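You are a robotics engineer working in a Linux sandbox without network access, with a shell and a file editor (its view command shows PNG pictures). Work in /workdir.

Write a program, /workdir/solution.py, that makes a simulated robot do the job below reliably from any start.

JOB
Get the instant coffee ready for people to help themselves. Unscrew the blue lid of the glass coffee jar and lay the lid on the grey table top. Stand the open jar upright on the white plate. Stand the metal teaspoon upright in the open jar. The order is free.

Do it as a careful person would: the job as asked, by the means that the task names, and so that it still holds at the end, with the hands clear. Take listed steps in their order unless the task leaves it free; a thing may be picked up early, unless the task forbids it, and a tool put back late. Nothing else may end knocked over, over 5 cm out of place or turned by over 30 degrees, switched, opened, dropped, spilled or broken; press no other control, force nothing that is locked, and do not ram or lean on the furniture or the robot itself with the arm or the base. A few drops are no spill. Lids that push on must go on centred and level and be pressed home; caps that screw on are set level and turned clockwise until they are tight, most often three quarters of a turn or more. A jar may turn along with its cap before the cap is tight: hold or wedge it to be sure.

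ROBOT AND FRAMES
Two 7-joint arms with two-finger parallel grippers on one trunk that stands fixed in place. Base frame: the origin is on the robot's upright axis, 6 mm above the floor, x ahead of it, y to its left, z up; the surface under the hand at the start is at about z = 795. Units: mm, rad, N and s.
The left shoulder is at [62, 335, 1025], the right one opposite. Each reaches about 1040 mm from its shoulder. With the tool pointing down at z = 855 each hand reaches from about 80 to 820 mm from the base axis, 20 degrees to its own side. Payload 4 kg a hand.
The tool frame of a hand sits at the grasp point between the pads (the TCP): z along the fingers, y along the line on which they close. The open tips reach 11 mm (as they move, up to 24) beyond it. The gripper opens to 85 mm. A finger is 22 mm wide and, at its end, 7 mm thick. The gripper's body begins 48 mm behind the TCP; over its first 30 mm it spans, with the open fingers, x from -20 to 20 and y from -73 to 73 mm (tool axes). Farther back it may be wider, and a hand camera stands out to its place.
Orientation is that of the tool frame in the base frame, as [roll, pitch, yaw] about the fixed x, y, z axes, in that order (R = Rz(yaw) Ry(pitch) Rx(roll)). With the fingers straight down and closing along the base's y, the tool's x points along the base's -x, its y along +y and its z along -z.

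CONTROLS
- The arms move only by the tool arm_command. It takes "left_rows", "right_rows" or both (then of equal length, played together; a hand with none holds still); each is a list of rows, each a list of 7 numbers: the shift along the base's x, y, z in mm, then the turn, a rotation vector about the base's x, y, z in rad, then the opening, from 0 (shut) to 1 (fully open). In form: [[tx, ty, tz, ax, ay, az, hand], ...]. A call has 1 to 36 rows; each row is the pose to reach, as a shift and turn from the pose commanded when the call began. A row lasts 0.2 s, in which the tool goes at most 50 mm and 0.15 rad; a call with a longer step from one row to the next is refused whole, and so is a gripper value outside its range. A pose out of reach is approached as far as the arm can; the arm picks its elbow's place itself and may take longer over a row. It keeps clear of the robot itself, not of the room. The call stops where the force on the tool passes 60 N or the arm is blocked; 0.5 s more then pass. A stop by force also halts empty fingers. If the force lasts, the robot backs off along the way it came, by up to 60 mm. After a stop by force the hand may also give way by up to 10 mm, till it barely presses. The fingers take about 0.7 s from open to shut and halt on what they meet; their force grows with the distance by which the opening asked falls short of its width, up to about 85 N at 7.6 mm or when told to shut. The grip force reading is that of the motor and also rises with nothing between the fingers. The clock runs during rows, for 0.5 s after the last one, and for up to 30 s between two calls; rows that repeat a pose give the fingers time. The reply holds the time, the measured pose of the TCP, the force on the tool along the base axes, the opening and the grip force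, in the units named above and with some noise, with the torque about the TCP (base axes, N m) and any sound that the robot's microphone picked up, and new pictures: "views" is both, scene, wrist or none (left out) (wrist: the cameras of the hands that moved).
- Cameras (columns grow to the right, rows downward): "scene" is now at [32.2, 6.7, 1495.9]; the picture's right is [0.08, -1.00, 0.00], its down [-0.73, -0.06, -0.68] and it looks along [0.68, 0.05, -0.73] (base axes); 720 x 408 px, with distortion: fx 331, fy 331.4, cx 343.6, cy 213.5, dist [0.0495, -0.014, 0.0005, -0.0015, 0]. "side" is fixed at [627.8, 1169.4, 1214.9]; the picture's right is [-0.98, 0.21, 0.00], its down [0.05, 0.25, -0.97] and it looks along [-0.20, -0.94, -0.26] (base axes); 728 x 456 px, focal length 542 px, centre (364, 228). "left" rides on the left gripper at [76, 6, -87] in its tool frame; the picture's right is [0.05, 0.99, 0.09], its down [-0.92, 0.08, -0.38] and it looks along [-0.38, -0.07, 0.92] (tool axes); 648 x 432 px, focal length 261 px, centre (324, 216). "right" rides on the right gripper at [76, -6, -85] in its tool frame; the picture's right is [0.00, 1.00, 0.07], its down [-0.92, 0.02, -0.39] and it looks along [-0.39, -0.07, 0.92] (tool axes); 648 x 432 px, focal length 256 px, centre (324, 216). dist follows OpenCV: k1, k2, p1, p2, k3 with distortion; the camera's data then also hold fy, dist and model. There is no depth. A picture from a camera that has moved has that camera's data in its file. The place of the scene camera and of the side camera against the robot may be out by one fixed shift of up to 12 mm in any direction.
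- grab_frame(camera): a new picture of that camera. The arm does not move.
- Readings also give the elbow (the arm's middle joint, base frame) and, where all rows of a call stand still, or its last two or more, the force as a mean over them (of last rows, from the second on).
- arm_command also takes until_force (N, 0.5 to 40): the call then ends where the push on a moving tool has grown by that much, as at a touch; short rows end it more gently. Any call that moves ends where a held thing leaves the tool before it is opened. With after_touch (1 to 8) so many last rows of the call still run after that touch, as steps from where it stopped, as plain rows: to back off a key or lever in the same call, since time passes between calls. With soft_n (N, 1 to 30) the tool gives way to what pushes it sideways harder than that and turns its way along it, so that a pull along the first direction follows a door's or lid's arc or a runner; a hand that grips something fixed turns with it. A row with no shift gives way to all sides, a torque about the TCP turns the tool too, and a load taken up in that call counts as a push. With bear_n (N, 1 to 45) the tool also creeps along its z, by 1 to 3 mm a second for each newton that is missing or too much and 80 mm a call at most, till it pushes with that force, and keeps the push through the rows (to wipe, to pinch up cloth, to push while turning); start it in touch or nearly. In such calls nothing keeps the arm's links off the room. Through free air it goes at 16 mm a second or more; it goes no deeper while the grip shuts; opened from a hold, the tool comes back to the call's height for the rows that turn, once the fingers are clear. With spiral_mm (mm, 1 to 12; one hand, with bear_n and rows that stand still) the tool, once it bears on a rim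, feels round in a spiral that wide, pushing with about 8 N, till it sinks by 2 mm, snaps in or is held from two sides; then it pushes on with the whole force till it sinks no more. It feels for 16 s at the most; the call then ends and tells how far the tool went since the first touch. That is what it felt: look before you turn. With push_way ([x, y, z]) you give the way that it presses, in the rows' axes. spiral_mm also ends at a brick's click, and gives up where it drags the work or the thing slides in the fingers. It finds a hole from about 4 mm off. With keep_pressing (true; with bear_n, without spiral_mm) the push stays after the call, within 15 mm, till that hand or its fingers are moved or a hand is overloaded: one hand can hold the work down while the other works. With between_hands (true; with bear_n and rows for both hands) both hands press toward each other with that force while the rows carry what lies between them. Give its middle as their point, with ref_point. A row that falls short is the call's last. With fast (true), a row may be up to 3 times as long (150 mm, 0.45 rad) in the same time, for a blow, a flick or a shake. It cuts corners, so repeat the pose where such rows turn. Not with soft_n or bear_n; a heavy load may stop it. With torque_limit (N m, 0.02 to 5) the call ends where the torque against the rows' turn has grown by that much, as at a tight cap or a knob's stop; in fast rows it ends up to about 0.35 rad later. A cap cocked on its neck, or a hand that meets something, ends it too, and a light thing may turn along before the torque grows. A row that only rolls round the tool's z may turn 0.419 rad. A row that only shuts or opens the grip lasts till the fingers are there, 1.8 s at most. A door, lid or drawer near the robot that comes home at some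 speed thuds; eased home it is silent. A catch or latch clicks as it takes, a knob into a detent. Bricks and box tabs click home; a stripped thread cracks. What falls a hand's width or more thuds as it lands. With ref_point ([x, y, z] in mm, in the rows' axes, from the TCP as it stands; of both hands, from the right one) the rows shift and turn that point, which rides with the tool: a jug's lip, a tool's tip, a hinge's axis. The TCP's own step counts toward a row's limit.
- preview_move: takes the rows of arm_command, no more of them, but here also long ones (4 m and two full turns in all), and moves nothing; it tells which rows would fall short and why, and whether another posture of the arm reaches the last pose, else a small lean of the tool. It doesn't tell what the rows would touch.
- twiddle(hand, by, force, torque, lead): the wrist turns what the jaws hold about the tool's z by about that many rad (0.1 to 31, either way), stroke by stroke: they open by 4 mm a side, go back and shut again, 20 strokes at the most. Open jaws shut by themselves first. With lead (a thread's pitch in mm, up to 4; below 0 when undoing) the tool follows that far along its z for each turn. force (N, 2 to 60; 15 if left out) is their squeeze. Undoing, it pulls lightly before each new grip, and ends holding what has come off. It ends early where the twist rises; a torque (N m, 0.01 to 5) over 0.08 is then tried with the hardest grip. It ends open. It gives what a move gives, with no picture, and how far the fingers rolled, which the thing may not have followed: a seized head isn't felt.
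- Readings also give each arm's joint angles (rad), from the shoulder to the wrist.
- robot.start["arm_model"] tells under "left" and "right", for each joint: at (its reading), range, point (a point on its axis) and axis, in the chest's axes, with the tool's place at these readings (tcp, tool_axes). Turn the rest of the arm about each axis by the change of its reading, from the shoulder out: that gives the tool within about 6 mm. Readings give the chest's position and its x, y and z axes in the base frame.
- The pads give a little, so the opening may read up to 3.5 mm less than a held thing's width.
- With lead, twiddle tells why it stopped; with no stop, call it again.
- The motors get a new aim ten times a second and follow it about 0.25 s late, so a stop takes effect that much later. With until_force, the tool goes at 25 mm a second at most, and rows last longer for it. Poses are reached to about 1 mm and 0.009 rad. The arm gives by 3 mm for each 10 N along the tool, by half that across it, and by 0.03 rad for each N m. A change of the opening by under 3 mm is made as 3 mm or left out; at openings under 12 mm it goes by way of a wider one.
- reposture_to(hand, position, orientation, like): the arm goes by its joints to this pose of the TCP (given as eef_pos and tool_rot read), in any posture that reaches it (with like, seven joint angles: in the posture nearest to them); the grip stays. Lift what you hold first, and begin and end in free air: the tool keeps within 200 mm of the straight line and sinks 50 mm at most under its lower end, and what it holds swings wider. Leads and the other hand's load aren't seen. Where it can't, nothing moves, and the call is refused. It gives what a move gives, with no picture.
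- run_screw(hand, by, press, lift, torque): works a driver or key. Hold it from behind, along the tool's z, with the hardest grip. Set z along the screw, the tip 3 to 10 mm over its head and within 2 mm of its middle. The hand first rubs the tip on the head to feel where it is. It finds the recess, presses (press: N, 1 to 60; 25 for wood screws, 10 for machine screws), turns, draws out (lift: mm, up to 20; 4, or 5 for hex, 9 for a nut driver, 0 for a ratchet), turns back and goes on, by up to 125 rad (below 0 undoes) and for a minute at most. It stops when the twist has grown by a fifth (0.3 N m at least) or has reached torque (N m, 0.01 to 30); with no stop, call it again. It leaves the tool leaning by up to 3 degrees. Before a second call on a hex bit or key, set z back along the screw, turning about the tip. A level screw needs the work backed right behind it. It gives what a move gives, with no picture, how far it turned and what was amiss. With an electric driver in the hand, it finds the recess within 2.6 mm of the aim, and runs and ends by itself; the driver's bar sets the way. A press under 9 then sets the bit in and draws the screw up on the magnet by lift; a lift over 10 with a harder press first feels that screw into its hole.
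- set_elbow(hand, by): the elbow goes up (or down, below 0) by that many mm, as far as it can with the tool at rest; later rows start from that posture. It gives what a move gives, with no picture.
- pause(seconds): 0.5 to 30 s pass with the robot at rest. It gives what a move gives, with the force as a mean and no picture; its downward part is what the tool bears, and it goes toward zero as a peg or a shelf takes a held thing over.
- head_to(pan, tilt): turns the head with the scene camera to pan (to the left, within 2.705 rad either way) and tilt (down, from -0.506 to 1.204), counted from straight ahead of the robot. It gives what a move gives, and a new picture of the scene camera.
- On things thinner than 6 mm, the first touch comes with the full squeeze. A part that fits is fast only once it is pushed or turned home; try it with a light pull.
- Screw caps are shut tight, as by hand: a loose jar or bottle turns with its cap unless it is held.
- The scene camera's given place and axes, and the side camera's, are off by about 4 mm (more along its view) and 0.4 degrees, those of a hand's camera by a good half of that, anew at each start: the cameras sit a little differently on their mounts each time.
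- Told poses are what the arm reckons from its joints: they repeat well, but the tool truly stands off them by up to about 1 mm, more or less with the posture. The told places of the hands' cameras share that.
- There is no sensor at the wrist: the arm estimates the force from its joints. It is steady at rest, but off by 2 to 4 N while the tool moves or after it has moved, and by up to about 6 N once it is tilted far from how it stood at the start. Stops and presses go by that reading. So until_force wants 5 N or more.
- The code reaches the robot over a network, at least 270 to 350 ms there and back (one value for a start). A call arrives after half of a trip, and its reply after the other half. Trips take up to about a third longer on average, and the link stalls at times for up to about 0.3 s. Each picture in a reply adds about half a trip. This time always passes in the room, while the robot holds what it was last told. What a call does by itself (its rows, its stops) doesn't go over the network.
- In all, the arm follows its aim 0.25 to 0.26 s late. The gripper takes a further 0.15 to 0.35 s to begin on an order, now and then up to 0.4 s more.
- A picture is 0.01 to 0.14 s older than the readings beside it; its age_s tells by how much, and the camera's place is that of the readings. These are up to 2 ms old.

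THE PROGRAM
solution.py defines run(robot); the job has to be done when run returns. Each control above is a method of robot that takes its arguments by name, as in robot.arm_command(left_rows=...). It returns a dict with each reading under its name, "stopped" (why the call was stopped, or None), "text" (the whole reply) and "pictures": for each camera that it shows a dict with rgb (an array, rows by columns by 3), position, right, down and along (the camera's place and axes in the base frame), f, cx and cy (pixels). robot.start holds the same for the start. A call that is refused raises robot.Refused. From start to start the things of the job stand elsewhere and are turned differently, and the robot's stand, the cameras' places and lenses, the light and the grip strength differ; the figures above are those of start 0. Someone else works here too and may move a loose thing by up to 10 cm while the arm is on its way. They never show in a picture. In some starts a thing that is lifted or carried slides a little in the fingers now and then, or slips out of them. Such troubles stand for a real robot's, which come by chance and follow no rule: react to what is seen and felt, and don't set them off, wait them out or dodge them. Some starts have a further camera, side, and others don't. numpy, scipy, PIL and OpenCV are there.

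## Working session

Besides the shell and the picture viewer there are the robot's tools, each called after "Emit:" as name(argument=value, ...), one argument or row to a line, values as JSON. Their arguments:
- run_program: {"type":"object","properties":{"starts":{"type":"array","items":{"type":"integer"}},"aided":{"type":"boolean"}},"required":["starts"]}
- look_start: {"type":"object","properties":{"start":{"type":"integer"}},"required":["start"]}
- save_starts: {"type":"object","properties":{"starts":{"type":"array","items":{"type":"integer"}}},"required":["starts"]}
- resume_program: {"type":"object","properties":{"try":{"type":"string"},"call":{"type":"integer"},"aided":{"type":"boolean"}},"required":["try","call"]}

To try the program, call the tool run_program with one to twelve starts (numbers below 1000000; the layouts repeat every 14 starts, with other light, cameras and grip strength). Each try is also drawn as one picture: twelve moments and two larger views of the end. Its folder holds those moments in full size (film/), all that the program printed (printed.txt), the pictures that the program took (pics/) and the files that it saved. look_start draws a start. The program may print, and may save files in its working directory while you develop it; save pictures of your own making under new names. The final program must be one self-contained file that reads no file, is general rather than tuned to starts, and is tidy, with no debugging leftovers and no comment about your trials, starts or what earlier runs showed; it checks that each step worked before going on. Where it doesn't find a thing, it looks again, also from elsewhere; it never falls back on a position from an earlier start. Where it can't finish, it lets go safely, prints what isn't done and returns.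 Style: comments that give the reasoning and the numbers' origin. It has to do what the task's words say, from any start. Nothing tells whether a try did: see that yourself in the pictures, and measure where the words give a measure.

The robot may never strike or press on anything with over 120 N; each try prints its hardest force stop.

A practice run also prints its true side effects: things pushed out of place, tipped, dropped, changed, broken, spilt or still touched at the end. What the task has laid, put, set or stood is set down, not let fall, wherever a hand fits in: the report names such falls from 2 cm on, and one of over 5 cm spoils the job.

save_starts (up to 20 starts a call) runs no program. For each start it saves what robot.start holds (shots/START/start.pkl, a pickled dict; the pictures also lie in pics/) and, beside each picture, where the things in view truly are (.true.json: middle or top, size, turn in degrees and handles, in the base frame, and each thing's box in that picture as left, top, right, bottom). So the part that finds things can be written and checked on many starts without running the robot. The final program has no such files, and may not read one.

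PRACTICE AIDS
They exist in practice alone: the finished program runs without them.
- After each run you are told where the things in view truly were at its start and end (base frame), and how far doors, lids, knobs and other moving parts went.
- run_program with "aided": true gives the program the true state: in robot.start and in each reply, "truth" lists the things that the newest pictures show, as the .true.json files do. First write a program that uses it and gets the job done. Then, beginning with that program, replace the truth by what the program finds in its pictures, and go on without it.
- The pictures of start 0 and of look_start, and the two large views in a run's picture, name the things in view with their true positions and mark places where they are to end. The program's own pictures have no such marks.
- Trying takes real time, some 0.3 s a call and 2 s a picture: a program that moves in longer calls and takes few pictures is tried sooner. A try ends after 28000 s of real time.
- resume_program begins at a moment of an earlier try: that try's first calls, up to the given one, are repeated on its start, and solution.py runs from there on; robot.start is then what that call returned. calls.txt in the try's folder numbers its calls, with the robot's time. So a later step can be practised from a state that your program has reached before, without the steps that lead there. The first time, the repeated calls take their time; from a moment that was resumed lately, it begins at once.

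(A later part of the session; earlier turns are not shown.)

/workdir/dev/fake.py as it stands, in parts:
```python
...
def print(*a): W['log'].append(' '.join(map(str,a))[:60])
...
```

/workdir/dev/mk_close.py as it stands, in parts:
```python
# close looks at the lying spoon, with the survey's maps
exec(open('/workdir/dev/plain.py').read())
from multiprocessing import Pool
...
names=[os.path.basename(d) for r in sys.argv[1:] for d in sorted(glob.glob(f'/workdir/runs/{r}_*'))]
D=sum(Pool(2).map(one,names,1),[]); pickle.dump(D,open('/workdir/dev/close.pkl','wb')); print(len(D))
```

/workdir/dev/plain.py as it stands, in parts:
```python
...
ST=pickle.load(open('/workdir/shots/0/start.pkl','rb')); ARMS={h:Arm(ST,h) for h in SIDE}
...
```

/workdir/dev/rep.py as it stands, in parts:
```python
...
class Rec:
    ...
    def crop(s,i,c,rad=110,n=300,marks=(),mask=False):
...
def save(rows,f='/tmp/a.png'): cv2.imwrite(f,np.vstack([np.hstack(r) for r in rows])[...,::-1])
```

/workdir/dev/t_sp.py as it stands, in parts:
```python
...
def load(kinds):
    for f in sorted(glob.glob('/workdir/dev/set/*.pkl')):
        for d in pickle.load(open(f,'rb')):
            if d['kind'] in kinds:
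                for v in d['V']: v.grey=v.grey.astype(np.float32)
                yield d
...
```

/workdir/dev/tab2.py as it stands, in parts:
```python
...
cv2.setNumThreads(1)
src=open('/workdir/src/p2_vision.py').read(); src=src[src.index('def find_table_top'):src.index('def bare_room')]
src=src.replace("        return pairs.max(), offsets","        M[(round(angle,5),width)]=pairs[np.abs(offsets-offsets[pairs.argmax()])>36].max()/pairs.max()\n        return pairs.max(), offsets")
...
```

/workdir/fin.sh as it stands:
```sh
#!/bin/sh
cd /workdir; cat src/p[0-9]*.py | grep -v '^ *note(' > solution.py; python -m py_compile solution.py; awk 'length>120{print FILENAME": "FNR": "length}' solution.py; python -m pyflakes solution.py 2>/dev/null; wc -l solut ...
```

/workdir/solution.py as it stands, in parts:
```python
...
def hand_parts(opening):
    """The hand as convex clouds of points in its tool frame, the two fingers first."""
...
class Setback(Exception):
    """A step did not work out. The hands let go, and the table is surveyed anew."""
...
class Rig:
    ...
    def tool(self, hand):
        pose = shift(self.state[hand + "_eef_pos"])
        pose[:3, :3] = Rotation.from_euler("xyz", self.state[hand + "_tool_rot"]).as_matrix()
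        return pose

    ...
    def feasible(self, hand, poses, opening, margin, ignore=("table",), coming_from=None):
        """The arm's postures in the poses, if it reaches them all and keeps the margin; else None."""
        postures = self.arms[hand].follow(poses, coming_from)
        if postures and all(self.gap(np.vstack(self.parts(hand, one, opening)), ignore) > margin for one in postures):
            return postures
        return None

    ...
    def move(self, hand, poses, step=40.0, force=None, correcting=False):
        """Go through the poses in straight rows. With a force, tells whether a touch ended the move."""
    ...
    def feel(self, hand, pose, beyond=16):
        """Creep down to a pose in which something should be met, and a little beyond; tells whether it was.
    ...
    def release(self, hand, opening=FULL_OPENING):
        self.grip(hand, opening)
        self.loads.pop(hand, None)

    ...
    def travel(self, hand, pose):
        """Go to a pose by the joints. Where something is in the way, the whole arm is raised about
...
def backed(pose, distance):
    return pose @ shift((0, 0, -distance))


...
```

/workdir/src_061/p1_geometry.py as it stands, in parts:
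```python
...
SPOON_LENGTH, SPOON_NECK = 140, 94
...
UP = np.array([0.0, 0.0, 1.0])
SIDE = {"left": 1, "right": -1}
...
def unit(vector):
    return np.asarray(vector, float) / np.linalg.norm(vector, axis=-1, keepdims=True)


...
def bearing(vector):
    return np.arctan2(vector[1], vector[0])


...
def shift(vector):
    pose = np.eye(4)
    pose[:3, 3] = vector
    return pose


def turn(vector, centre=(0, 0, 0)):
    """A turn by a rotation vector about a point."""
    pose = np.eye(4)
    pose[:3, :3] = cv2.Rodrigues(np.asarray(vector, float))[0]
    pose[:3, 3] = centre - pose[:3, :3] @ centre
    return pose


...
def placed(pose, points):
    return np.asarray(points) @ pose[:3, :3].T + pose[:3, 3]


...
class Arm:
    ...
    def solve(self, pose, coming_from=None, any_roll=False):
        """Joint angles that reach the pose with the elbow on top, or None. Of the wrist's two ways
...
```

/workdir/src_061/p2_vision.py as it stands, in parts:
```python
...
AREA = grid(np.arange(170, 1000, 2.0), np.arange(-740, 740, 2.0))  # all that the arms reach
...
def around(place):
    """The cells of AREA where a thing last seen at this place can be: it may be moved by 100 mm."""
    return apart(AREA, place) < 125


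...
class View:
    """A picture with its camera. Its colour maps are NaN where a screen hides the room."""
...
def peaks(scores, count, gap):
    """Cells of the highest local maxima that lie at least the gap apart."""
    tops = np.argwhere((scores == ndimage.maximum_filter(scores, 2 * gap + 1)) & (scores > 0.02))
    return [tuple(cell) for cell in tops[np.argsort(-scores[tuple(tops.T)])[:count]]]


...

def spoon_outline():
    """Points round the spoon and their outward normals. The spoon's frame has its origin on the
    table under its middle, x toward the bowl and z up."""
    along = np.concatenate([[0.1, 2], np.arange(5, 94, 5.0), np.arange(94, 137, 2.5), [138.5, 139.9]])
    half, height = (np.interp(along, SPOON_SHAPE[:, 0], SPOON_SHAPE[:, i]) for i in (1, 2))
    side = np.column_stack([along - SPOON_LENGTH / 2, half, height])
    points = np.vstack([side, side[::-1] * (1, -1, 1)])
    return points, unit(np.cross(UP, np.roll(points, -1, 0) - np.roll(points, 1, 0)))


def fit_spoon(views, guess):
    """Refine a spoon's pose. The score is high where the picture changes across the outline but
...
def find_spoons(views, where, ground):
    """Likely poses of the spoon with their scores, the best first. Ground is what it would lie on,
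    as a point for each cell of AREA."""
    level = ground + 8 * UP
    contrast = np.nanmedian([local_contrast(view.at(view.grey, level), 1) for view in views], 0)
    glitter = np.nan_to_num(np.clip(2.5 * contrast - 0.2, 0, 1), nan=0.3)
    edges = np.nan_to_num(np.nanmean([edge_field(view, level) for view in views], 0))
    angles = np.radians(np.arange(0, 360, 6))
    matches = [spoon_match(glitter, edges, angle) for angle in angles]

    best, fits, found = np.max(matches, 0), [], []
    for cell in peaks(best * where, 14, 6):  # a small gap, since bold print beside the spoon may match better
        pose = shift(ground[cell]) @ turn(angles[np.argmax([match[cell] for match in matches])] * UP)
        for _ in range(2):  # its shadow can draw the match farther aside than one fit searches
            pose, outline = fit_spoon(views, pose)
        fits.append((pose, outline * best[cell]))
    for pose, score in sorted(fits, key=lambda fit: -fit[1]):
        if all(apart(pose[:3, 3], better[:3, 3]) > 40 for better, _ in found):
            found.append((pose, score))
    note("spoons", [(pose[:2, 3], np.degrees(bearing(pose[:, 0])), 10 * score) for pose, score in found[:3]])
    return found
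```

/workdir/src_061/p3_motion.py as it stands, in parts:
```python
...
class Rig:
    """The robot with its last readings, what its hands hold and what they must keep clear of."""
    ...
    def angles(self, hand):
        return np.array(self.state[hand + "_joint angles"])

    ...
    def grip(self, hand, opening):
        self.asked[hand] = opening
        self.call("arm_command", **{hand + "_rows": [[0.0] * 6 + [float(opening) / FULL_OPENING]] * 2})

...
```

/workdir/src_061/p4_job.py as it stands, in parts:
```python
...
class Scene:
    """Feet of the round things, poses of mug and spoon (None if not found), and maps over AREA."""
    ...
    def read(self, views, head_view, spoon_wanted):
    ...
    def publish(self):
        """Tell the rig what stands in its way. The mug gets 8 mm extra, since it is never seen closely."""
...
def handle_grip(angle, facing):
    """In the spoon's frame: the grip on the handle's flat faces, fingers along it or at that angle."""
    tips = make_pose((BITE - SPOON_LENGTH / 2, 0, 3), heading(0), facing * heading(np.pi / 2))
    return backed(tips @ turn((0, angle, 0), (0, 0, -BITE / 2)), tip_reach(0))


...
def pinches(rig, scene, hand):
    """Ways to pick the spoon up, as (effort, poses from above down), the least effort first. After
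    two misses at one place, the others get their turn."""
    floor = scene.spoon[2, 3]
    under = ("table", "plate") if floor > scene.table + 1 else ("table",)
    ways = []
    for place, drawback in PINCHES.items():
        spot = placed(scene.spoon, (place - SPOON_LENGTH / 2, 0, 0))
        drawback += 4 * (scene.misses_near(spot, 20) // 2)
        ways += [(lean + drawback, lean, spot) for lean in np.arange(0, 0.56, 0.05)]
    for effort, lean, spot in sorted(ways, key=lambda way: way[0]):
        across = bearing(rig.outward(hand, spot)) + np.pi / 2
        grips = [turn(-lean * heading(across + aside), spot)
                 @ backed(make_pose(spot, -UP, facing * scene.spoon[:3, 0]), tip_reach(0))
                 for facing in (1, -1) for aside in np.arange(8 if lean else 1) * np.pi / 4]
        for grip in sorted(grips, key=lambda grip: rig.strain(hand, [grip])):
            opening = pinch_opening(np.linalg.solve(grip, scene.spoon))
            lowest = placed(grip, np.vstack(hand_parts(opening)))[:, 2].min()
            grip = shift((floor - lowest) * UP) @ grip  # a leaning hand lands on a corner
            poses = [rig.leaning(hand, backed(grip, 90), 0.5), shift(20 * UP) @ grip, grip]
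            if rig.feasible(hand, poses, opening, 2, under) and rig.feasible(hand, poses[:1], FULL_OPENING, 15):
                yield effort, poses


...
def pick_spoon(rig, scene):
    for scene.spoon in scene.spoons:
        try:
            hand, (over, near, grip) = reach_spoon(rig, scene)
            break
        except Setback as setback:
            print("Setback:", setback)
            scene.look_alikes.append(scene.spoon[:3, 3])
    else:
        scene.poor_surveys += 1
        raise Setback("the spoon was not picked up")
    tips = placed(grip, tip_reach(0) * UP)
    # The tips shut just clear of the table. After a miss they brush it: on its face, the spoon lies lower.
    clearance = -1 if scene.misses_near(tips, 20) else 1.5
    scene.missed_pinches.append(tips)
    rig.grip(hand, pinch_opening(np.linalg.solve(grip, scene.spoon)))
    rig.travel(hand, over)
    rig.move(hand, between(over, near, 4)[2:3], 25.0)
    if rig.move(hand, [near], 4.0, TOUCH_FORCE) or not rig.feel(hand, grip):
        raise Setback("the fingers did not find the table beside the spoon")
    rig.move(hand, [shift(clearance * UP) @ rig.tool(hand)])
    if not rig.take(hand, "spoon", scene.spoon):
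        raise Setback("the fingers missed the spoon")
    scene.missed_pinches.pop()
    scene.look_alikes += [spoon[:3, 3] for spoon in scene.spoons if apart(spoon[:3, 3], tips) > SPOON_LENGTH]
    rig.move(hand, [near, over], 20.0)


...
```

```bash
cd /workdir && cat /tmp/bash_jobs.1000/6099814191f4/stdout; cat > dev/t_lie.py <<'E'
exec(open('/workdir/dev/plain.py').read())
from multiprocessing import Pool
cv2.setNumThreads(1)
D=pickle.load(open('/workdir/dev/close.pkl','rb'))
_so=spoon_outline; ROLLS=[0,np.pi,np.pi-.6,np.pi+.6]
def rolled(roll):
    p=placed(turn((roll,0,0),(0,0,9)),_so()[0]); p[:,2]+=2-p[:,2].min() if roll==0 else 1-p[:,2].min()
    return p,np.sign(np.cos(roll))*unit(np.cross(UP,np.roll(p,-1,0)-np.roll(p,1,0)))
def one(k):
    d=D[k]; V=View(d['pic'],d['screens'],d['corr']); g=d['F'][0][0]; out=[]
    for r in ROLLS:
        globals()['spoon_outline']=lambda:rolled(r)
        f=[fit_spoon([V],g@turn(s*UP,(46,0,0))) for s in np.arange(-.36,.37,.12)]
        out.append(fit_spoon([V],max(f,key=lambda x:x[1])[0]))
    return out
t=time.time(); R=Pool(2).map(one,range(len(D))); print(time.time()-t); pickle.dump(R,open('/tmp/lie.pkl','wb'))
first=np.array([[f[1] for f in r] for r,d in zip(R,D) if d['n']==0]); print(len(first),np.sort(first[:,0]/first[:,1:].max(1))[:25].round(2),np.sort(first[:,0])[:8].round(2))
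ims=[]
for k,(d,r) in enumerate(zip(D,R)):
    b=int(np.argmax([f[1] for f in r]))
    if b:
        V=View(d['pic'],(),d['corr']); P=r[b][0]
        class X:
            name=d['name']; view=lambda s,i:V; pic=lambda s,i:dict(rgb=d['pic']['rgb'].copy())
        o=Rec.crop(X(),d['i'],P[:3,3],88,280,[(placed(P,rolled(ROLLS[b])[0]),(255,0,0))])[:,85:195].copy()
        for j,t in enumerate([d['name'][-3:]+' n%d b%d'%(d['n'],b),' '.join('%d'%(100*f[1]) for f in r)]): cv2.putText(o,t,(1,10+265*j),0,.4,(0,0,255))
        ims.append(o)
while len(ims)%12: ims.append(ims[0]*0)
save([ims[i:i+12] for i in range(0,min(len(ims),60),12)])
E
python dev/t_lie.py
```

```text
185
145.44070100784302
83 [0.8 0.8 0.8 0.8 0.9 0.9 0.9 0.9 0.9 0.9 1.  1.  1.  1.  1.  1.  1.  1.  1.  1.  1.  1.  1.  1.  1. ] [0.1 0.1 0.1 0.1 0.1 0.1 0.1 0.1]
```

View /tmp/a.png

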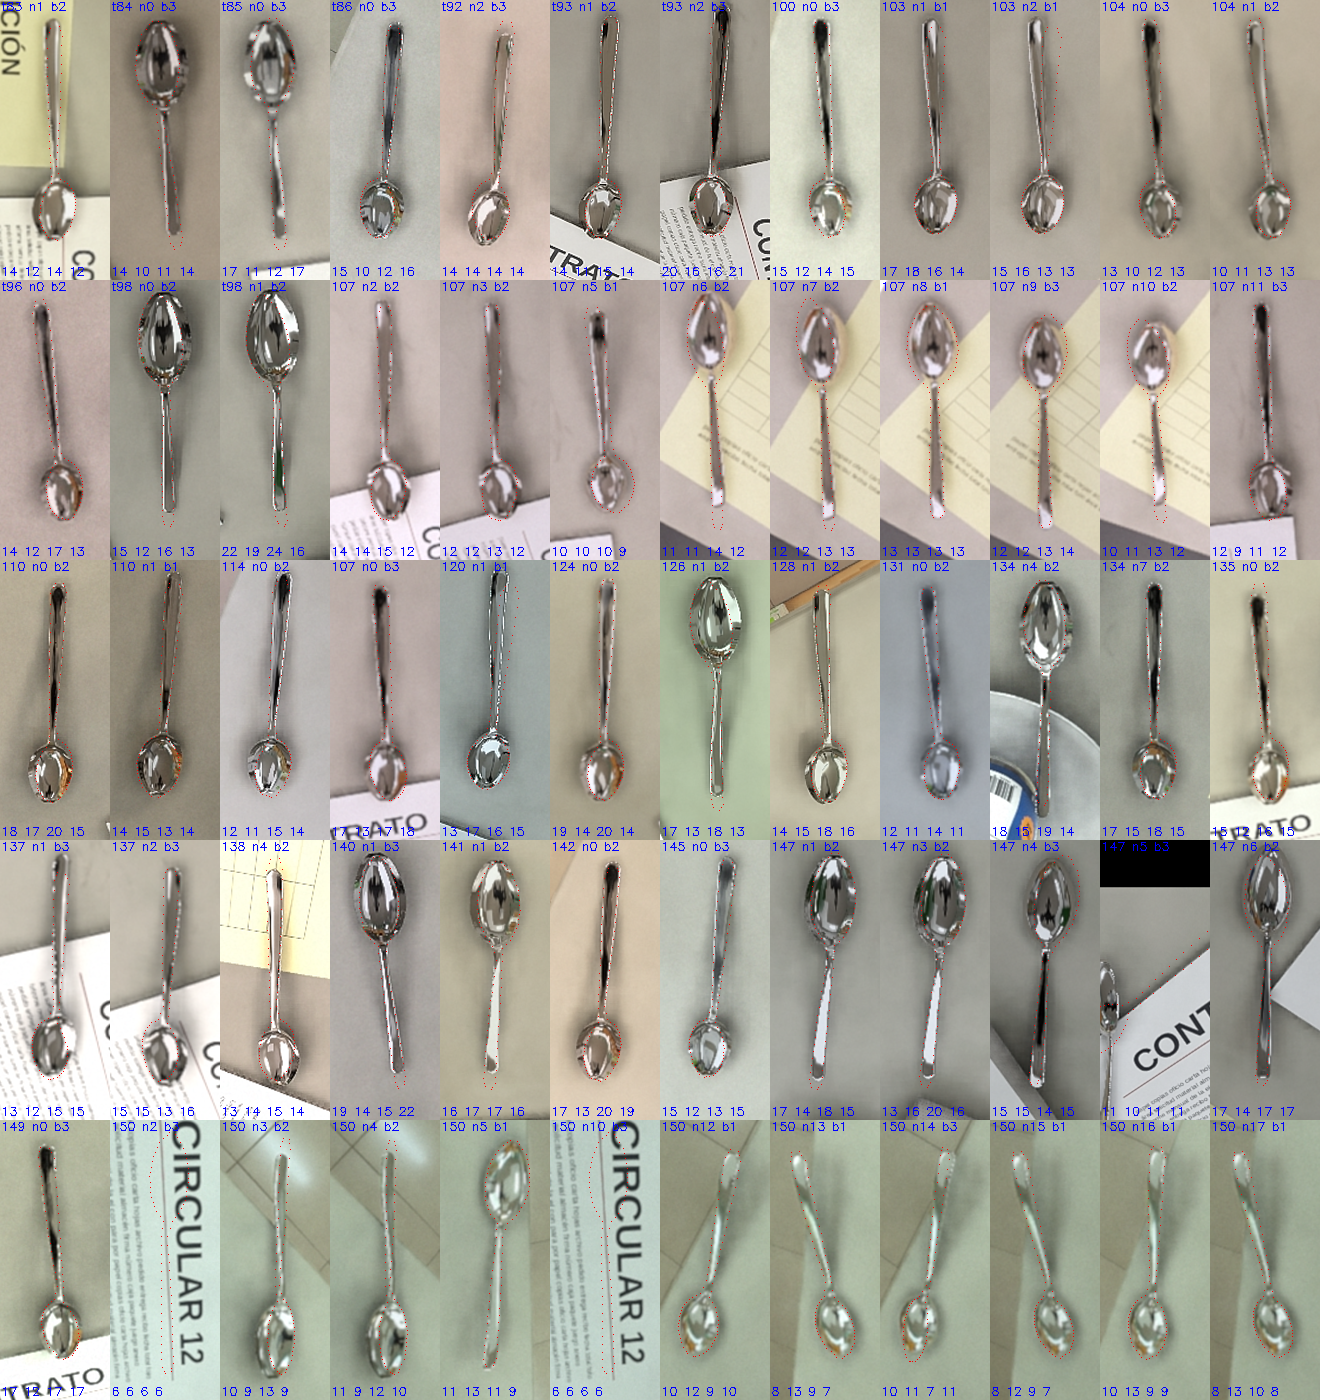

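```bash
cd /workdir && python - <<'E'
def sub(f,a,b):
    s=open(f).read(); assert s.count(a)==1,(f,a,s.count(a)); open(f,'w').write(s.replace(a,b))
J,V='src/p4_job.py','src/p2_vision.py'
sub(V,'''    for cell in peaks(best * where, 14, 6):  # a small gap, since bold print beside the spoon may match better
        pose = shift(ground[cell]) @ turn(angles[np.argmax([match[cell] for match in matches])] * UP)
        for _ in range(2):  # its shadow can draw the match farther aside than one fit searches
            pose, outline = fit_spoon(views, pose)
        fits.append((pose, outline * best[cell]))
''','''    # The peaks may lie close together, since bold print beside the spoon may match better.
    for rank, cell in enumerate(peaks(best * where, 14, 6)):
        guess = shift(ground[cell]) @ turn(angles[np.argmax([match[cell] for match in matches])] * UP)
        # Its shadow or an edge beside the handle can draw the match farther aside than one fit searches.
        # So it is fitted twice; the best matches also swung about the bowl, which has to gain a sixth.
        for swing in (0, -0.3, -0.15, 0.15, 0.3) if rank < 2 else (0,):
            pose, outline = fit_spoon(views, fit_spoon(views, guess @ turn(swing * UP, (SPOON_NECK / 2, 0, 0)))[0])
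            fits.append((pose, outline * best[cell] * (6 / 7 if swing else 1)))
''')
sub(J,'''    scene.missed_pinches.append(tips)
''','''    clearance -= 7 * abs(grip[2, 1])  # a leaning hand's lower finger rises on its 7 mm way to the spoon
    scene.missed_pinches.append(tips)
''')
E
cat > /tmp/t.py <<'E'
exec(open('/workdir/dev/plain.py').read())
from multiprocessing import Pool
cv2.setNumThreads(1)
D=pickle.load(open('/workdir/dev/close.pkl','rb'))
def one(k):
    d=D[k]; V=View(d['pic'],d['screens'],d['corr']); g,s=d['F'][0]
    F=find_spoons([V],around(d['spot'])&(AREA[...,0]<935),AREA+g[2,3]*UP); p,s2=F[0]; r=np.linalg.solve(g,p)
    if abs(s2-s)>1e-4 or '150' in d['name']: return '%s n%d %.3f->%.3f at %s ang %.0f d %s %.0f'%(d['name'],d['n'],s,s2,p[:2,3].round(),np.degrees(bearing(p[:,0])),r[:2,3].round(),np.degrees(bearing(r[:,0])))
for r in Pool(2).map(one,range(len(D))):
    if r: print(r)
E
time python /tmp/t.py
```

```text
049_start92 n2 0.076->0.083 at [ 682. -374.] ang 166 d [ 3. -1.] -5
053_start107 n4 0.025->0.037 at [572.  37.] ang -98 d [-5. -5.] 4
053_start107 n5 0.030->0.035 at [573.  37.] ang -97 d [-5. -5.] 4
061_start147 n3 0.115->0.128 at [ 668. -389.] ang 14 d [1. 3.] 2
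061_start150 n0 0.085->0.085 at [ 850. -150.] ang -95 d [-0.  0.] -0
061_start150 n1 0.056->0.056 at [ 907. -195.] ang -128 d [-0.  0.] -0
061_start150 n2 0.017->0.017 at [562. 280.] ang 90 d [ 0. -0.] 0
061_start150 n3 0.055->0.055 at [ 915. -193.] ang -132 d [-0.  0.] -0
061_start150 n4 0.064->0.064 at [ 913. -196.] ang -135 d [0. 0.] 0
061_start150 n5 0.056->0.056 at [ 905. -247.] ang 91 d [ 0. -0.] -0
061_start150 n6 0.057->0.057 at [ 909. -250.] ang 96 d [ 0. -0.] -0
061_start150 n7 0.043->0.043 at [ 901. -243.] ang 99 d [ 0. -0.] 0
061_start150 n8 0.046->0.046 at [ 901. -243.] ang 99 d [ 0. -0.] 0
061_start150 n9 0.039->0.039 at [ 912. -253.] ang 115 d [ 0. -0.] 0
061_start150 n10 0.018->0.018 at [562. 280.] ang 90 d [ 0. -0.] 0
061_start150 n11 0.031->0.031 at [ 916. -255.] ang 117 d [-0. -0.] 0
061_start150 n12 0.024->0.035 at [ 914. -256.] ang 117 d [  2. -12.] 19
061_start150 n13 0.021->0.025 at [ 916. -250.] ang 117 d [ 3. -4.] -3
061_start150 n14 0.017->0.034 at [ 914. -254.] ang 117 d [ -4. -10.] 20
061_start150 n15 0.024->0.026 at [ 915. -250.] ang 117 d [  7. -14.] 18
061_start150 n16 0.024->0.034 at [ 914. -254.] ang 118 d [  4. -11.] 19
061_start150 n17 0.023->0.027 at [ 914. -254.] ang 120 d [  3. -11.] 20
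061_start150 n18 0.024->0.031 at [ 914. -253.] ang 119 d [  4. -12.] 20
061_start150 n19 0.023->0.024 at [ 915. -258.] ang 121 d [ -0. -12.] 22
061_start150 n20 0.019->0.029 at [ 914. -254.] ang 119 d [  4. -10.] 13
061_start150 n21 0.016->0.016 at [561. 282.] ang 89 d [ 0. -0.] -0
061_start150 n22 0.034->0.034 at [ 914. -247.] ang 116 d [ 0. -0.] -0
061_start150 n23 0.020->0.030 at [ 916. -257.] ang 117 d [ -1. -10.] 24
061_start150 n24 0.018->0.018 at [555. 275.] ang 97 d [ 0. -0.] 0
061_start150 n25 0.022->0.028 at [ 915. -248.] ang 116 d [  9. -13.] 18
061_start150 n26 0.018->0.019 at [ 913. -256.] ang 117 d [-4. -7.] 16
061_start150 n27 0.016->0.016 at [562. 280.] ang 90 d [ 0. -0.] -0
061_start150 n28 0.017->0.032 at [ 915. -256.] ang 118 d [ -5. -11.] 20
061_start150 n29 0.020->0.030 at [ 915. -256.] ang 118 d [  2. -11.] 12
061_start150 n30 0.019->0.019 at [555. 275.] ang 97 d [ 0. -0.] 0
061_start150 n31 0.016->0.016 at [561. 282.] ang 89 d [ 0. -0.] -0
061_start150 n32 0.018->0.032 at [ 914. -253.] ang 117 d [10. -9.] 18
061_start150 n33 0.016->0.018 at [ 913. -251.] ang 115 d [  2. -10.] 15
061_start150 n34 0.016->0.016 at [562. 280.] ang 90 d [ 0. -0.] 0
061_start150 n35 0.025->0.032 at [ 914. -254.] ang 117 d [  4. -11.] 19
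061_start150 n36 0.015->0.021 at [ 914. -256.] ang 121 d [  5. -13.] 20
061_start150 n37 0.017->0.017 at [562. 280.] ang 90 d [ 0. -0.] 0
061_start150 n38 0.038->0.038 at [ 913. -252.] ang 118 d [ 0. -0.] -0
061_start150 n39 0.018->0.034 at [ 915. -257.] ang 117 d [  1. -12.] 19
061_start150 n40 0.022->0.027 at [ 914. -255.] ang 118 d [  3. -11.] 18
061_start150 n41 0.020->0.023 at [ 915. -250.] ang 117 d [  3. -13.] 19
real	8m11.531s
user	15m13.514s
sys	0m14.855s
```

```bash
cd /workdir && python - <<'E'
def sub(f,a,b):
    s=open(f).read(); assert s.count(a)==1,(f,a,s.count(a)); open(f,'w').write(s.replace(a,b))
J='src/p4_job.py'
sub(J,'''            lowest = placed(grip, np.vstack(hand_parts(opening)))[:, 2].min()
''','''            if (opening - 7) * abs(grip[2, 1]) > 9:  # the upper finger would pass over the spoon
                continue
            lowest = placed(grip, np.vstack(hand_parts(opening)))[:, 2].min()
''')
E
cat src/p[0-9]*.py dev/resume.py dev/wrap.py > solution.py; python -m py_compile solution.py
```

```text
(no output)
```

Emit:
resume_program(
  try="061_start150",
  call=330,
  aided=true,
)

```text
refused: try: one of 062_start157, 062_start164, 062_start154, 062_start161, 062_start158, 062_start151, 062_start152, 062_start160, 062_start156, 062_start159, 062_start153, 062_start155
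```

```bash
cd /workdir && cat > dev/hooks2.py <<'E'

# ---- development hook: lay the spoon face down at the far edge once ----
_H={'n':0}; _ss=stand_spoon
def stand_spoon(rig,scene,hand):
    if not _H['n']:
        _H['n']=1; x=880+(scene.table*4)%4*7
        for yaw in (-1.4,-1.3,-1.2,-1.1,-1.0,-.9):
            S=shift((x,-150,scene.table+14))@turn(yaw*UP)@turn((0,.33,0),(70,0,-11))@turn((np.pi,0,0))
            g=S@np.linalg.inv(rig.loads[hand][1]); up=shift(150*UP)@g
            if rig.feasible(hand,[up,g],12,2,()):
                rig.travel(hand,up); rig.move(hand,[shift(20*UP)@g],20.); rig.feel(hand,g,3); rig.release(hand,12)
                rig.move(hand,[backed(rig.tool(hand),35)],5.); rig.move(hand,[shift(150*UP)@rig.tool(hand)])
                raise Setback('HOOK laid the spoon face down %.0f %.1f'%(x,yaw))
        print('HOOK infeasible')
    _ss(rig,scene,hand)
E
cat src/p[0-9]*.py dev/hooks2.py dev/wrap.py > solution.py; python -m py_compile solution.py
```

```text
(no output)
```

Emit:
run_program(
  starts=[150,164,136,122],
  aided=true,
)

```text
start 150: the program ran to its end; ended at 408 s after 140 calls; force stops 0; side effects: none; picture: runs/063_start150/film.png
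truly, at the start (base frame, mm): coffee jar middle [724.0, -106.0, 881.0], turned 75.0 degrees; sorting table top top [621.0, -125.0, 800.0], turned -85.0 degrees; side plate middle [751.0, 166.0, 809.0], turned 43.0 degrees; teaspoon middle [849.0, -150.0, 807.0], turned -95.0 degrees; lid middle [724.0, -106.0, 953.0], turned 75.0 degrees; circular middle [465.0, 262.0, 800.0], its own corners [[312.0, 349.0, 800.0], [343.0, 135.0, 800.0], [619.0, 175.0, 800.0], [588.0, 389.0, 800.0]], 100% lying open; requisition form middle [490.0, -7.0, 800.0], its own corners [[348.0, 98.0, 800.0], [353.0, -118.0, 800.0], [632.0, -112.0, 800.0], [627.0, 104.0, 800.0]], 100% lying open; original contract middle [608.0, -311.0, 801.0], turned -90.0 degrees
truly, at the end (base frame, mm): coffee jar middle [752.0, 166.0, 887.0], turned 56.0 degrees; sorting table top top [621.0, -125.0, 800.0], turned -85.0 degrees; side plate middle [751.0, 166.0, 809.0], turned 43.0 degrees; teaspoon middle [747.0, 160.0, 892.0], turned -147.0 degrees; blank paper block middle [594.0, -572.0, 814.0], turned -94.0 degrees; original contract middle [608.0, -311.0, 801.0], turned -90.0 degrees; lid middle [659.0, 313.0, 812.0], turned 42.0 degrees; circular middle [465.0, 262.0, 800.0], its own corners [[312.0, 349.0, 800.0], [343.0, 135.0, 800.0], [619.0, 175.0, 800.0], [588.0, 389.0, 800.0]], 100% lying open
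HOOK infeasible
Done: the lid lies on the table, and the jar stands on the plate with the spoon in it.
calls 140 real 776 cpu 60

start 164: the program ran to its end; ended at 389 s after 138 calls; force stops 0; side effects: none; picture: runs/063_start164/film.png
truly, at the start (base frame, mm): coffee jar middle [724.0, -106.0, 881.0], turned 75.0 degrees; sorting table top top [621.0, -125.0, 800.0], turned -85.0 degrees; side plate middle [751.0, 166.0, 809.0], turned 43.0 degrees; teaspoon middle [849.0, -150.0, 807.0], turned -95.0 degrees; circular middle [465.0, 262.0, 800.0], its own corners [[312.0, 349.0, 800.0], [343.0, 135.0, 800.0], [619.0, 175.0, 800.0], [588.0, 389.0, 800.0]], 100% lying open; requisition form middle [490.0, -7.0, 800.0], its own corners [[348.0, 98.0, 800.0], [353.0, -118.0, 800.0], [632.0, -112.0, 800.0], [627.0, 104.0, 800.0]], 100% lying open
truly, at the end (base frame, mm): coffee jar middle [753.0, 167.0, 887.0], turned 58.0 degrees; sorting table top top [621.0, -125.0, 800.0], turned -85.0 degrees; side plate middle [751.0, 166.0, 809.0], turned 43.0 degrees; teaspoon middle [754.0, 160.0, 892.0], turned -38.0 degrees; blank paper block middle [594.0, -572.0, 814.0], turned -94.0 degrees; lid middle [661.0, 317.0, 812.0], turned 43.0 degrees; original contract middle [608.0, -311.0, 801.0], turned -90.0 degrees; circular middle [465.0, 262.0, 800.0], its own corners [[312.0, 349.0, 800.0], [343.0, 135.0, 800.0], [619.0, 175.0, 800.0], [588.0, 389.0, 800.0]], 100% lying open
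HOOK infeasible
Done: the lid lies on the table, and the jar stands on the plate with the spoon in it.
calls 138 real 735 cpu 61

start 136: the program ran to its end; ended at 624 s after 223 calls; force stops 0; side effects: none; picture: runs/063_start136/film.png
truly, at the start (base frame, mm): coffee jar middle [724.0, -105.0, 881.0], turned 75.0 degrees; sorting table top top [621.0, -125.0, 800.0], turned -85.0 degrees; side plate middle [751.0, 166.0, 809.0], turned 43.0 degrees; teaspoon middle [849.0, -149.0, 807.0], turned -95.0 degrees; lid middle [724.0, -105.0, 953.0], turned 75.0 degrees; original contract middle [608.0, -311.0, 801.0], turned -90.0 degrees; requisition form middle [490.0, -7.0, 800.0], its own corners [[348.0, 98.0, 800.0], [353.0, -118.0, 800.0], [632.0, -111.0, 800.0], [627.0, 104.0, 800.0]], 100% lying open; circular middle [465.0, 262.0, 800.0], its own corners [[312.0, 349.0, 800.0], [343.0, 135.0, 800.0], [619.0, 175.0, 800.0], [588.0, 389.0, 800.0]], 100% lying open
truly, at the end (base frame, mm): coffee jar middle [752.0, 168.0, 887.0], turned 57.0 degrees; sorting table top top [621.0, -125.0, 800.0], turned -85.0 degrees; side plate middle [751.0, 166.0, 809.0], turned 43.0 degrees; teaspoon middle [746.0, 165.0, 891.0], turned -43.0 degrees; blank paper block middle [594.0, -572.0, 814.0], turned -94.0 degrees; lid middle [657.0, 321.0, 812.0], turned 39.0 degrees; original contract middle [608.0, -311.0, 801.0], turned -90.0 degrees; circular middle [465.0, 262.0, 800.0], its own corners [[312.0, 349.0, 800.0], [343.0, 135.0, 800.0], [619.0, 175.0, 800.0], [588.0, 389.0, 800.0]], 100% lying open
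Setback: stopped in row 6 (right hand): the held thing left the tool; the commanded pose is now the measured one
Setback: stopped in row 5 (right hand): the held thing left the tool; the commanded pose is now the measured one
Setback: the fingers missed the spoon
HOOK infeasible
Done: the lid lies on the table, and the jar stands on the plate with the spoon in it.
calls 223 real 1101 cpu 130

start 122: the program ran to its end; ended at 390 s after 139 calls; force stops 0; side effects: none; picture: runs/063_start122/film.png
truly, at the start (base frame, mm): coffee jar middle [724.0, -105.0, 881.0], turned 75.0 degrees; sorting table top top [621.0, -125.0, 800.0], turned -85.0 degrees; side plate middle [751.0, 166.0, 809.0], turned 43.0 degrees; teaspoon middle [849.0, -149.0, 807.0], turned -95.0 degrees; requisition form middle [490.0, -7.0, 800.0], its own corners [[348.0, 98.0, 800.0], [353.0, -118.0, 800.0], [632.0, -111.0, 800.0], [627.0, 104.0, 800.0]], 100% lying open; circular middle [465.0, 262.0, 800.0], its own corners [[312.0, 349.0, 800.0], [343.0, 135.0, 800.0], [619.0, 175.0, 800.0], [588.0, 389.0, 800.0]], 100% lying open; lid middle [724.0, -105.0, 953.0], turned 75.0 degrees; original contract middle [608.0, -311.0, 801.0], turned -90.0 degrees
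truly, at the end (base frame, mm): coffee jar middle [749.0, 166.0, 887.0], turned 57.0 degrees; sorting table top top [621.0, -125.0, 800.0], turned -85.0 degrees; side plate middle [751.0, 166.0, 809.0], turned 43.0 degrees; teaspoon middle [748.0, 160.0, 892.0], turned -63.0 degrees; blank paper block middle [594.0, -572.0, 814.0], turned -94.0 degrees; lid middle [661.0, 324.0, 812.0], turned 40.0 degrees; original contract middle [608.0, -311.0, 801.0], turned -90.0 degrees; circular middle [465.0, 262.0, 800.0], its own corners [[312.0, 349.0, 800.0], [343.0, 135.0, 800.0], [619.0, 175.0, 800.0], [588.0, 389.0, 800.0]], 100% lying open
HOOK infeasible
Done: the lid lies on the table, and the jar stands on the plate with the spoon in it.
calls 139 real 735 cpu 61
```

```bash
cd /workdir && python dev/picks.py 063_start150 063_start164 063_start136 063_start122 | cut -c1-170; for s in 150 164 122; do grep -n "pass_spoon" runs/063_start$s/log.txt | tail -1 | cut -c1-100; done; cat > /tmp/t.py <<'E'
exec(open('/workdir/dev/plain.py').read())
class Rb: start=ST
rig=Rig(Rb); sc=Scene(rig); sc.table=800; sc.plate=np.r_[751,166,800.]; sc.jar=sc.plate+6*UP; sc.publish()
for hand in SIDE:
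  inv=handle_grip(0.05,SIDE[hand])
  for pitch in(.33,.5,.7,.9):
    ok=[]
    for yaw in np.arange(-3,3,.2):
        S=shift((890,-150,814))@turn(yaw*UP)@turn((0,pitch,0),(70,0,-11))@turn((np.pi,0,0)); g=S@inv
        if rig.feasible(hand,[shift(60*UP)@g,g],12,2,()): ok.append(round(yaw,1))
    print(hand,pitch,ok)
E
python /tmp/t.py
```

```text
063_start150
  #91 r along 60 side 1.3 tipz-foot 5.6 top-tip 15.4 tilt 14 lean 17 Ftouch 0.3 Fup 1.8 F [ 0.1 -0.6 -1. ] w 7.1 -> 7.1 g 74 lost 
063_start164
  #89 r along 60 side 0.8 tipz-foot 8.0 top-tip 16.0 tilt 19 lean 17 Ftouch 1.0 Fup 1.9 F [ 0.2 -1.3  0. ] w 7.3 -> 7.3 g 33 lost 
063_start136
  #88 r along 60 side 1.0 tipz-foot 3.2 top-tip 11.8 tilt 1 lean 17 Ftouch 2.3 Fup 4.9 F [-0.2 -1.6  1.4] w 7.1 -> 0.0 g 55 lost 1
  #118 r along 63 side 1.3 tipz-foot 8.6 top-tip 14.4 tilt 16 lean 20 Ftouch 1.6 Fup 2.2 F [ 1.  -0.6  0.8] w 6.7 -> 0.0 g 55 lost 1
  #148 r along 13 side 56.3 tipz-foot 9.0 top-tip 12.0 tilt 13 lean 20 Ftouch 1.3 Fup 2.0 F [ 1.  -1.3  0.4] w 0.0 -> 10.1 g 45 lost 
  #178 r along 60 side 1.6 tipz-foot 5.9 top-tip 15.1 tilt 13 lean 9 Ftouch 1.6 Fup 1.0 F [ 1.4 -1.6  0.8] w 6.7 -> 6.7 g 55 lost 
063_start122
  #90 r along 64 side 1.5 tipz-foot 6.3 top-tip 13.7 tilt 12 lean 18 Ftouch 0.7 Fup 1.2 F [ 1.2  0.1 -0.1] w 6.8 -> 6.8 g 71 lost 
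153:#105 t329 serve_spoon/pass_spoon/travel R [ 490.3 -448.5 1195.2] F [ 1.9 -0.7 -1.7] w 40.00 0.10
151:#103 t314 serve_spoon/pass_spoon/travel R [ 490.4 -448.5 1194.9] F [ 0.5 -1.4  0.5] w 40.00 0.00
152:#104 t315 serve_spoon/pass_spoon/travel R [ 490.3 -447.7 1195.6] F [ 2.   0.1 -0.7] w 40.10 0.00
left 0.33 [np.float64(-0.8), np.float64(-0.6), np.float64(-0.4), np.float64(-0.2), np.float64(0.0), np.float64(0.2)]
left 0.5 [np.float64(-0.8), np.float64(-0.2), np.float64(0.0)]
left 0.7 [np.float64(-0.8), np.float64(-0.6), np.float64(-0.4), np.float64(-0.2)]
left 0.9 []
right 0.33 [np.float64(-0.8), np.float64(-0.6), np.float64(-0.4), np.float64(-0.2), np.float64(0.0), np.float64(0.2), np.float64(0.4), np.float64(0.6), np.float64(0.8), np.float64(1.0)]
right 0.5 [np.float64(-0.8), np.float64(-0.6), np.float64(-0.4), np.float64(-0.2), np.float64(0.0), np.float64(0.2), np.float64(0.4), np.float64(0.6), np.float64(0.8), np.float64(1.0)]
right 0.7 [np.float64(-0.6), np.float64(-0.4), np.float64(-0.2), np.float64(0.8), np.float64(1.0)]
right 0.9 [np.float64(-0.4), np.float64(-0.2), np.float64(0.0), np.float64(0.2), np.float64(0.4), np.float64(0.6)]
```

```bash
cd /workdir && sed -i 's/x=880+(scene.table\*4)%4\*7/x=862+(scene.table*4)%4*4/; s/for yaw in (.*):/for yaw in (-.9,-.8,-.7,-.6,-.4,-.2):/; s/shift(150\*UP)/shift(60*UP)/g' dev/hooks2.py; cat src/p[0-9]*.py dev/hooks2.py dev/wrap.py > solution.py; python -m py_compile solution.py
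```

```text
(no output)
```

Emit:
run_program(
  starts=[150,164,122],
  aided=true,
)

```text
start 150: the program ran to its end; ended at 504 s after 179 calls; force stops 0; side effects: none; picture: runs/064_start150/film.png
truly, at the start (base frame, mm): coffee jar middle [724.0, -106.0, 881.0], turned 75.0 degrees; sorting table top top [621.0, -125.0, 800.0], turned -85.0 degrees; side plate middle [751.0, 166.0, 809.0], turned 43.0 degrees; teaspoon middle [849.0, -150.0, 807.0], turned -95.0 degrees; lid middle [724.0, -106.0, 953.0], turned 75.0 degrees; circular middle [465.0, 262.0, 800.0], its own corners [[312.0, 349.0, 800.0], [343.0, 135.0, 800.0], [619.0, 175.0, 800.0], [588.0, 389.0, 800.0]], 100% lying open; requisition form middle [490.0, -7.0, 800.0], its own corners [[348.0, 98.0, 800.0], [353.0, -118.0, 800.0], [632.0, -112.0, 800.0], [627.0, 104.0, 800.0]], 100% lying open; original contract middle [608.0, -311.0, 801.0], turned -90.0 degrees
truly, at the end (base frame, mm): coffee jar middle [748.0, 163.0, 887.0], turned 65.0 degrees; sorting table top top [621.0, -125.0, 800.0], turned -85.0 degrees; side plate middle [751.0, 166.0, 809.0], turned 43.0 degrees; teaspoon middle [751.0, 160.0, 890.0], turned -81.0 degrees; blank paper block middle [594.0, -572.0, 814.0], turned -94.0 degrees; original contract middle [608.0, -311.0, 801.0], turned -90.0 degrees; lid middle [668.0, 322.0, 812.0], turned 41.0 degrees; circular middle [465.0, 262.0, 800.0], its own corners [[312.0, 349.0, 800.0], [343.0, 135.0, 800.0], [619.0, 175.0, 800.0], [588.0, 389.0, 800.0]], 100% lying open
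Setback: stopped (left hand): the held thing left the tool; the commanded pose is now the measured one
Done: the lid lies on the table, and the jar stands on the plate with the spoon in it.
calls 179 real 1068 cpu 75

start 164: the program ran to its end; ended at 525 s after 190 calls; force stops 0; side effects: none; picture: runs/064_start164/film.png
truly, at the start (base frame, mm): coffee jar middle [724.0, -106.0, 881.0], turned 75.0 degrees; sorting table top top [621.0, -125.0, 800.0], turned -85.0 degrees; side plate middle [751.0, 166.0, 809.0], turned 43.0 degrees; teaspoon middle [849.0, -150.0, 807.0], turned -95.0 degrees; circular middle [465.0, 262.0, 800.0], its own corners [[312.0, 349.0, 800.0], [343.0, 135.0, 800.0], [619.0, 175.0, 800.0], [588.0, 389.0, 800.0]], 100% lying open; requisition form middle [490.0, -7.0, 800.0], its own corners [[348.0, 98.0, 800.0], [353.0, -118.0, 800.0], [632.0, -112.0, 800.0], [627.0, 104.0, 800.0]], 100% lying open
truly, at the end (base frame, mm): coffee jar middle [755.0, 165.0, 887.0], turned 55.0 degrees; sorting table top top [621.0, -125.0, 800.0], turned -85.0 degrees; side plate middle [751.0, 166.0, 809.0], turned 43.0 degrees; teaspoon middle [764.0, 159.0, 893.0], turned -14.0 degrees; blank paper block middle [594.0, -572.0, 814.0], turned -94.0 degrees; lid middle [660.0, 319.0, 812.0], turned 43.0 degrees; original contract middle [608.0, -311.0, 801.0], turned -90.0 degrees; circular middle [465.0, 262.0, 800.0], its own corners [[312.0, 349.0, 800.0], [343.0, 135.0, 800.0], [619.0, 175.0, 800.0], [588.0, 389.0, 800.0]], 100% lying open
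Setback: HOOK laid the spoon face down 874 -0.8
Setback: the spoon is not where it was
Done: the lid lies on the table, and the jar stands on the plate with the spoon in it.
calls 190 real 1030 cpu 82

start 122: the program ran to its end; ended at 532 s after 192 calls; force stops 0; side effects: none; picture: runs/064_start122/film.png
truly, at the start (base frame, mm): coffee jar middle [724.0, -105.0, 881.0], turned 75.0 degrees; sorting table top top [621.0, -125.0, 800.0], turned -85.0 degrees; side plate middle [751.0, 166.0, 809.0], turned 43.0 degrees; teaspoon middle [849.0, -149.0, 807.0], turned -95.0 degrees; requisition form middle [490.0, -7.0, 800.0], its own corners [[348.0, 98.0, 800.0], [353.0, -118.0, 800.0], [632.0, -111.0, 800.0], [627.0, 104.0, 800.0]], 100% lying open; circular middle [465.0, 262.0, 800.0], its own corners [[312.0, 349.0, 800.0], [343.0, 135.0, 800.0], [619.0, 175.0, 800.0], [588.0, 389.0, 800.0]], 100% lying open; lid middle [724.0, -105.0, 953.0], turned 75.0 degrees; original contract middle [608.0, -311.0, 801.0], turned -90.0 degrees
truly, at the end (base frame, mm): coffee jar middle [752.0, 166.0, 887.0], turned 55.0 degrees; sorting table top top [621.0, -125.0, 800.0], turned -85.0 degrees; side plate middle [751.0, 166.0, 809.0], turned 43.0 degrees; teaspoon middle [761.0, 161.0, 892.0], turned -15.0 degrees; blank paper block middle [594.0, -572.0, 814.0], turned -94.0 degrees; lid middle [660.0, 328.0, 812.0], turned 36.0 degrees; original contract middle [608.0, -311.0, 801.0], turned -90.0 degrees; circular middle [465.0, 262.0, 800.0], its own corners [[312.0, 349.0, 800.0], [343.0, 135.0, 800.0], [619.0, 175.0, 800.0], [588.0, 389.0, 800.0]], 100% lying open
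Setback: HOOK laid the spoon face down 874 -0.8
Setback: the spoon is not where it was
Done: the lid lies on the table, and the jar stands on the plate with the spoon in it.
calls 192 real 1047 cpu 79
```

```bash
cd /workdir && python dev/picks.py 064_start150 064_start164 064_start122 | cut -c1-170; for s in 150 164 122; do grep -h "CLOSE spoon\|^spoons" runs/064_start$s/log.txt | tail -4 | cut -c1-150; done; ./fin.sh; cp solution.py dev/final_065.py; cp -r src src_065; grep -n "note(\|HOOK\|start [0-9]" solution.py
```

```text
064_start150
  #89 r along 61 side 1.3 tipz-foot 5.8 top-tip 15.2 tilt 12 lean 17 Ftouch 0.6 Fup 0.9 F [ 1.9 -1.6 -0.9] w 7.1 -> 7.1 g 74 lost 
  #134 r along 64 side -0.9 tipz-foot 3.0 top-tip 14.0 tilt 5 lean 0 Ftouch -0.2 Fup -0.5 F [ 0.4  0.4 -0.5] w 6.9 -> 6.9 g 73 lost 
064_start164
  #88 r along 60 side 1.3 tipz-foot 7.5 top-tip 16.5 tilt 19 lean 17 Ftouch 1.3 Fup 3.2 F [ 0.2 -0.3  1.9] w 7.3 -> 7.3 g 32 lost 
  #145 r along 60 side 0.3 tipz-foot 17.4 top-tip 28.6 tilt 108 lean 20 Ftouch 0.7 Fup 1.3 F [ 0.8 -1.3  0.4] w 3.1 -> 3.1 g 28 lost 
064_start122
  #90 r along 63 side 0.6 tipz-foot 6.6 top-tip 15.4 tilt 15 lean 17 Ftouch 0.3 Fup 1.9 F [ 1.2  0.7 -0.9] w 6.8 -> 6.8 g 71 lost 
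  #147 r along 62 side 1.1 tipz-foot 4.7 top-tip 12.3 tilt 179 lean 20 Ftouch -0.2 Fup 0.5 F [ 1.4 -0.4 -1. ] w 6.8 -> 6.8 g 71 lost 
CLOSE spoon [ 848.8 -149.   798.8] err [-0.2  1.  -0.2] dyaw 1
spoons (([504.5  26.9] -72.36 0.73) ([563.6 262.8] 92.51 0.17) ([ 704.4 -304. ] -84.72 0.10))
spoons (([502.   24.5] -67.70 0.36) ([583.9 -20.1] 84.72 0.08) ([583.5  22.3] -83.73 0.06))
CLOSE spoon [502.   24.5 798.8] err [-4.  -2.5  2.8] dyaw 6
spoons (([562.1 278.7] 95.37 0.22) ([ 705.3 -298.4] -85.79 0.21) ([ 871.4 -148.7] -45.22 0.16))
spoons (([ 719.  -307.4] -97.61 0.19) ([ 614.3 -330.2] -85.79 0.16) ([ 659. -318.] -90.36 0.14))
spoons (([ 868.4 -150.6] -47.37 0.82) ([ 926.1 -232.2] 114.00 0.07) ([ 755.6 -225.9] 88.38 0.07))
CLOSE spoon [ 868.4 -150.6  799.8] err [-2.6  0.4  3.8] dyaw -5
spoons (([563.1 264. ] 93.22 0.15) ([ 704.8 -302.1] -85.26 0.14) ([ 705.1 -259.9] -84.18 0.12))
spoons (([ 706.4 -330. ] 82.93 0.19) ([ 671.3 -286.9] 90.27 0.16) ([ 721.2 -270.9] -100.47 0.12))
spoons (([ 869.8 -141.4] -51.04 0.58) ([ 914.5 -118.9] -87.76 0.09) ([ 925.4 -222.8] 116.86 0.06))
CLOSE spoon [ 869.8 -141.4  795.8] err [-1.2  0.6 -0.2] dyaw -6
1812 solution.py
```

```bash
cd /workdir && cmp solution.py dev/final_065.py && echo same && wc -l solution.py && ls
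```

```text
same
1812 solution.py
__pycache__
dev
ed.py
fin.sh
lg.sh
mk.sh
mont.py
pics
runs
shots
show.py
solution.py
src
src_016
src_017
src_020
src_025
src_026
src_041
src_049
src_051
src_058
src_059
src_061
src_065
start0
sv.py
```

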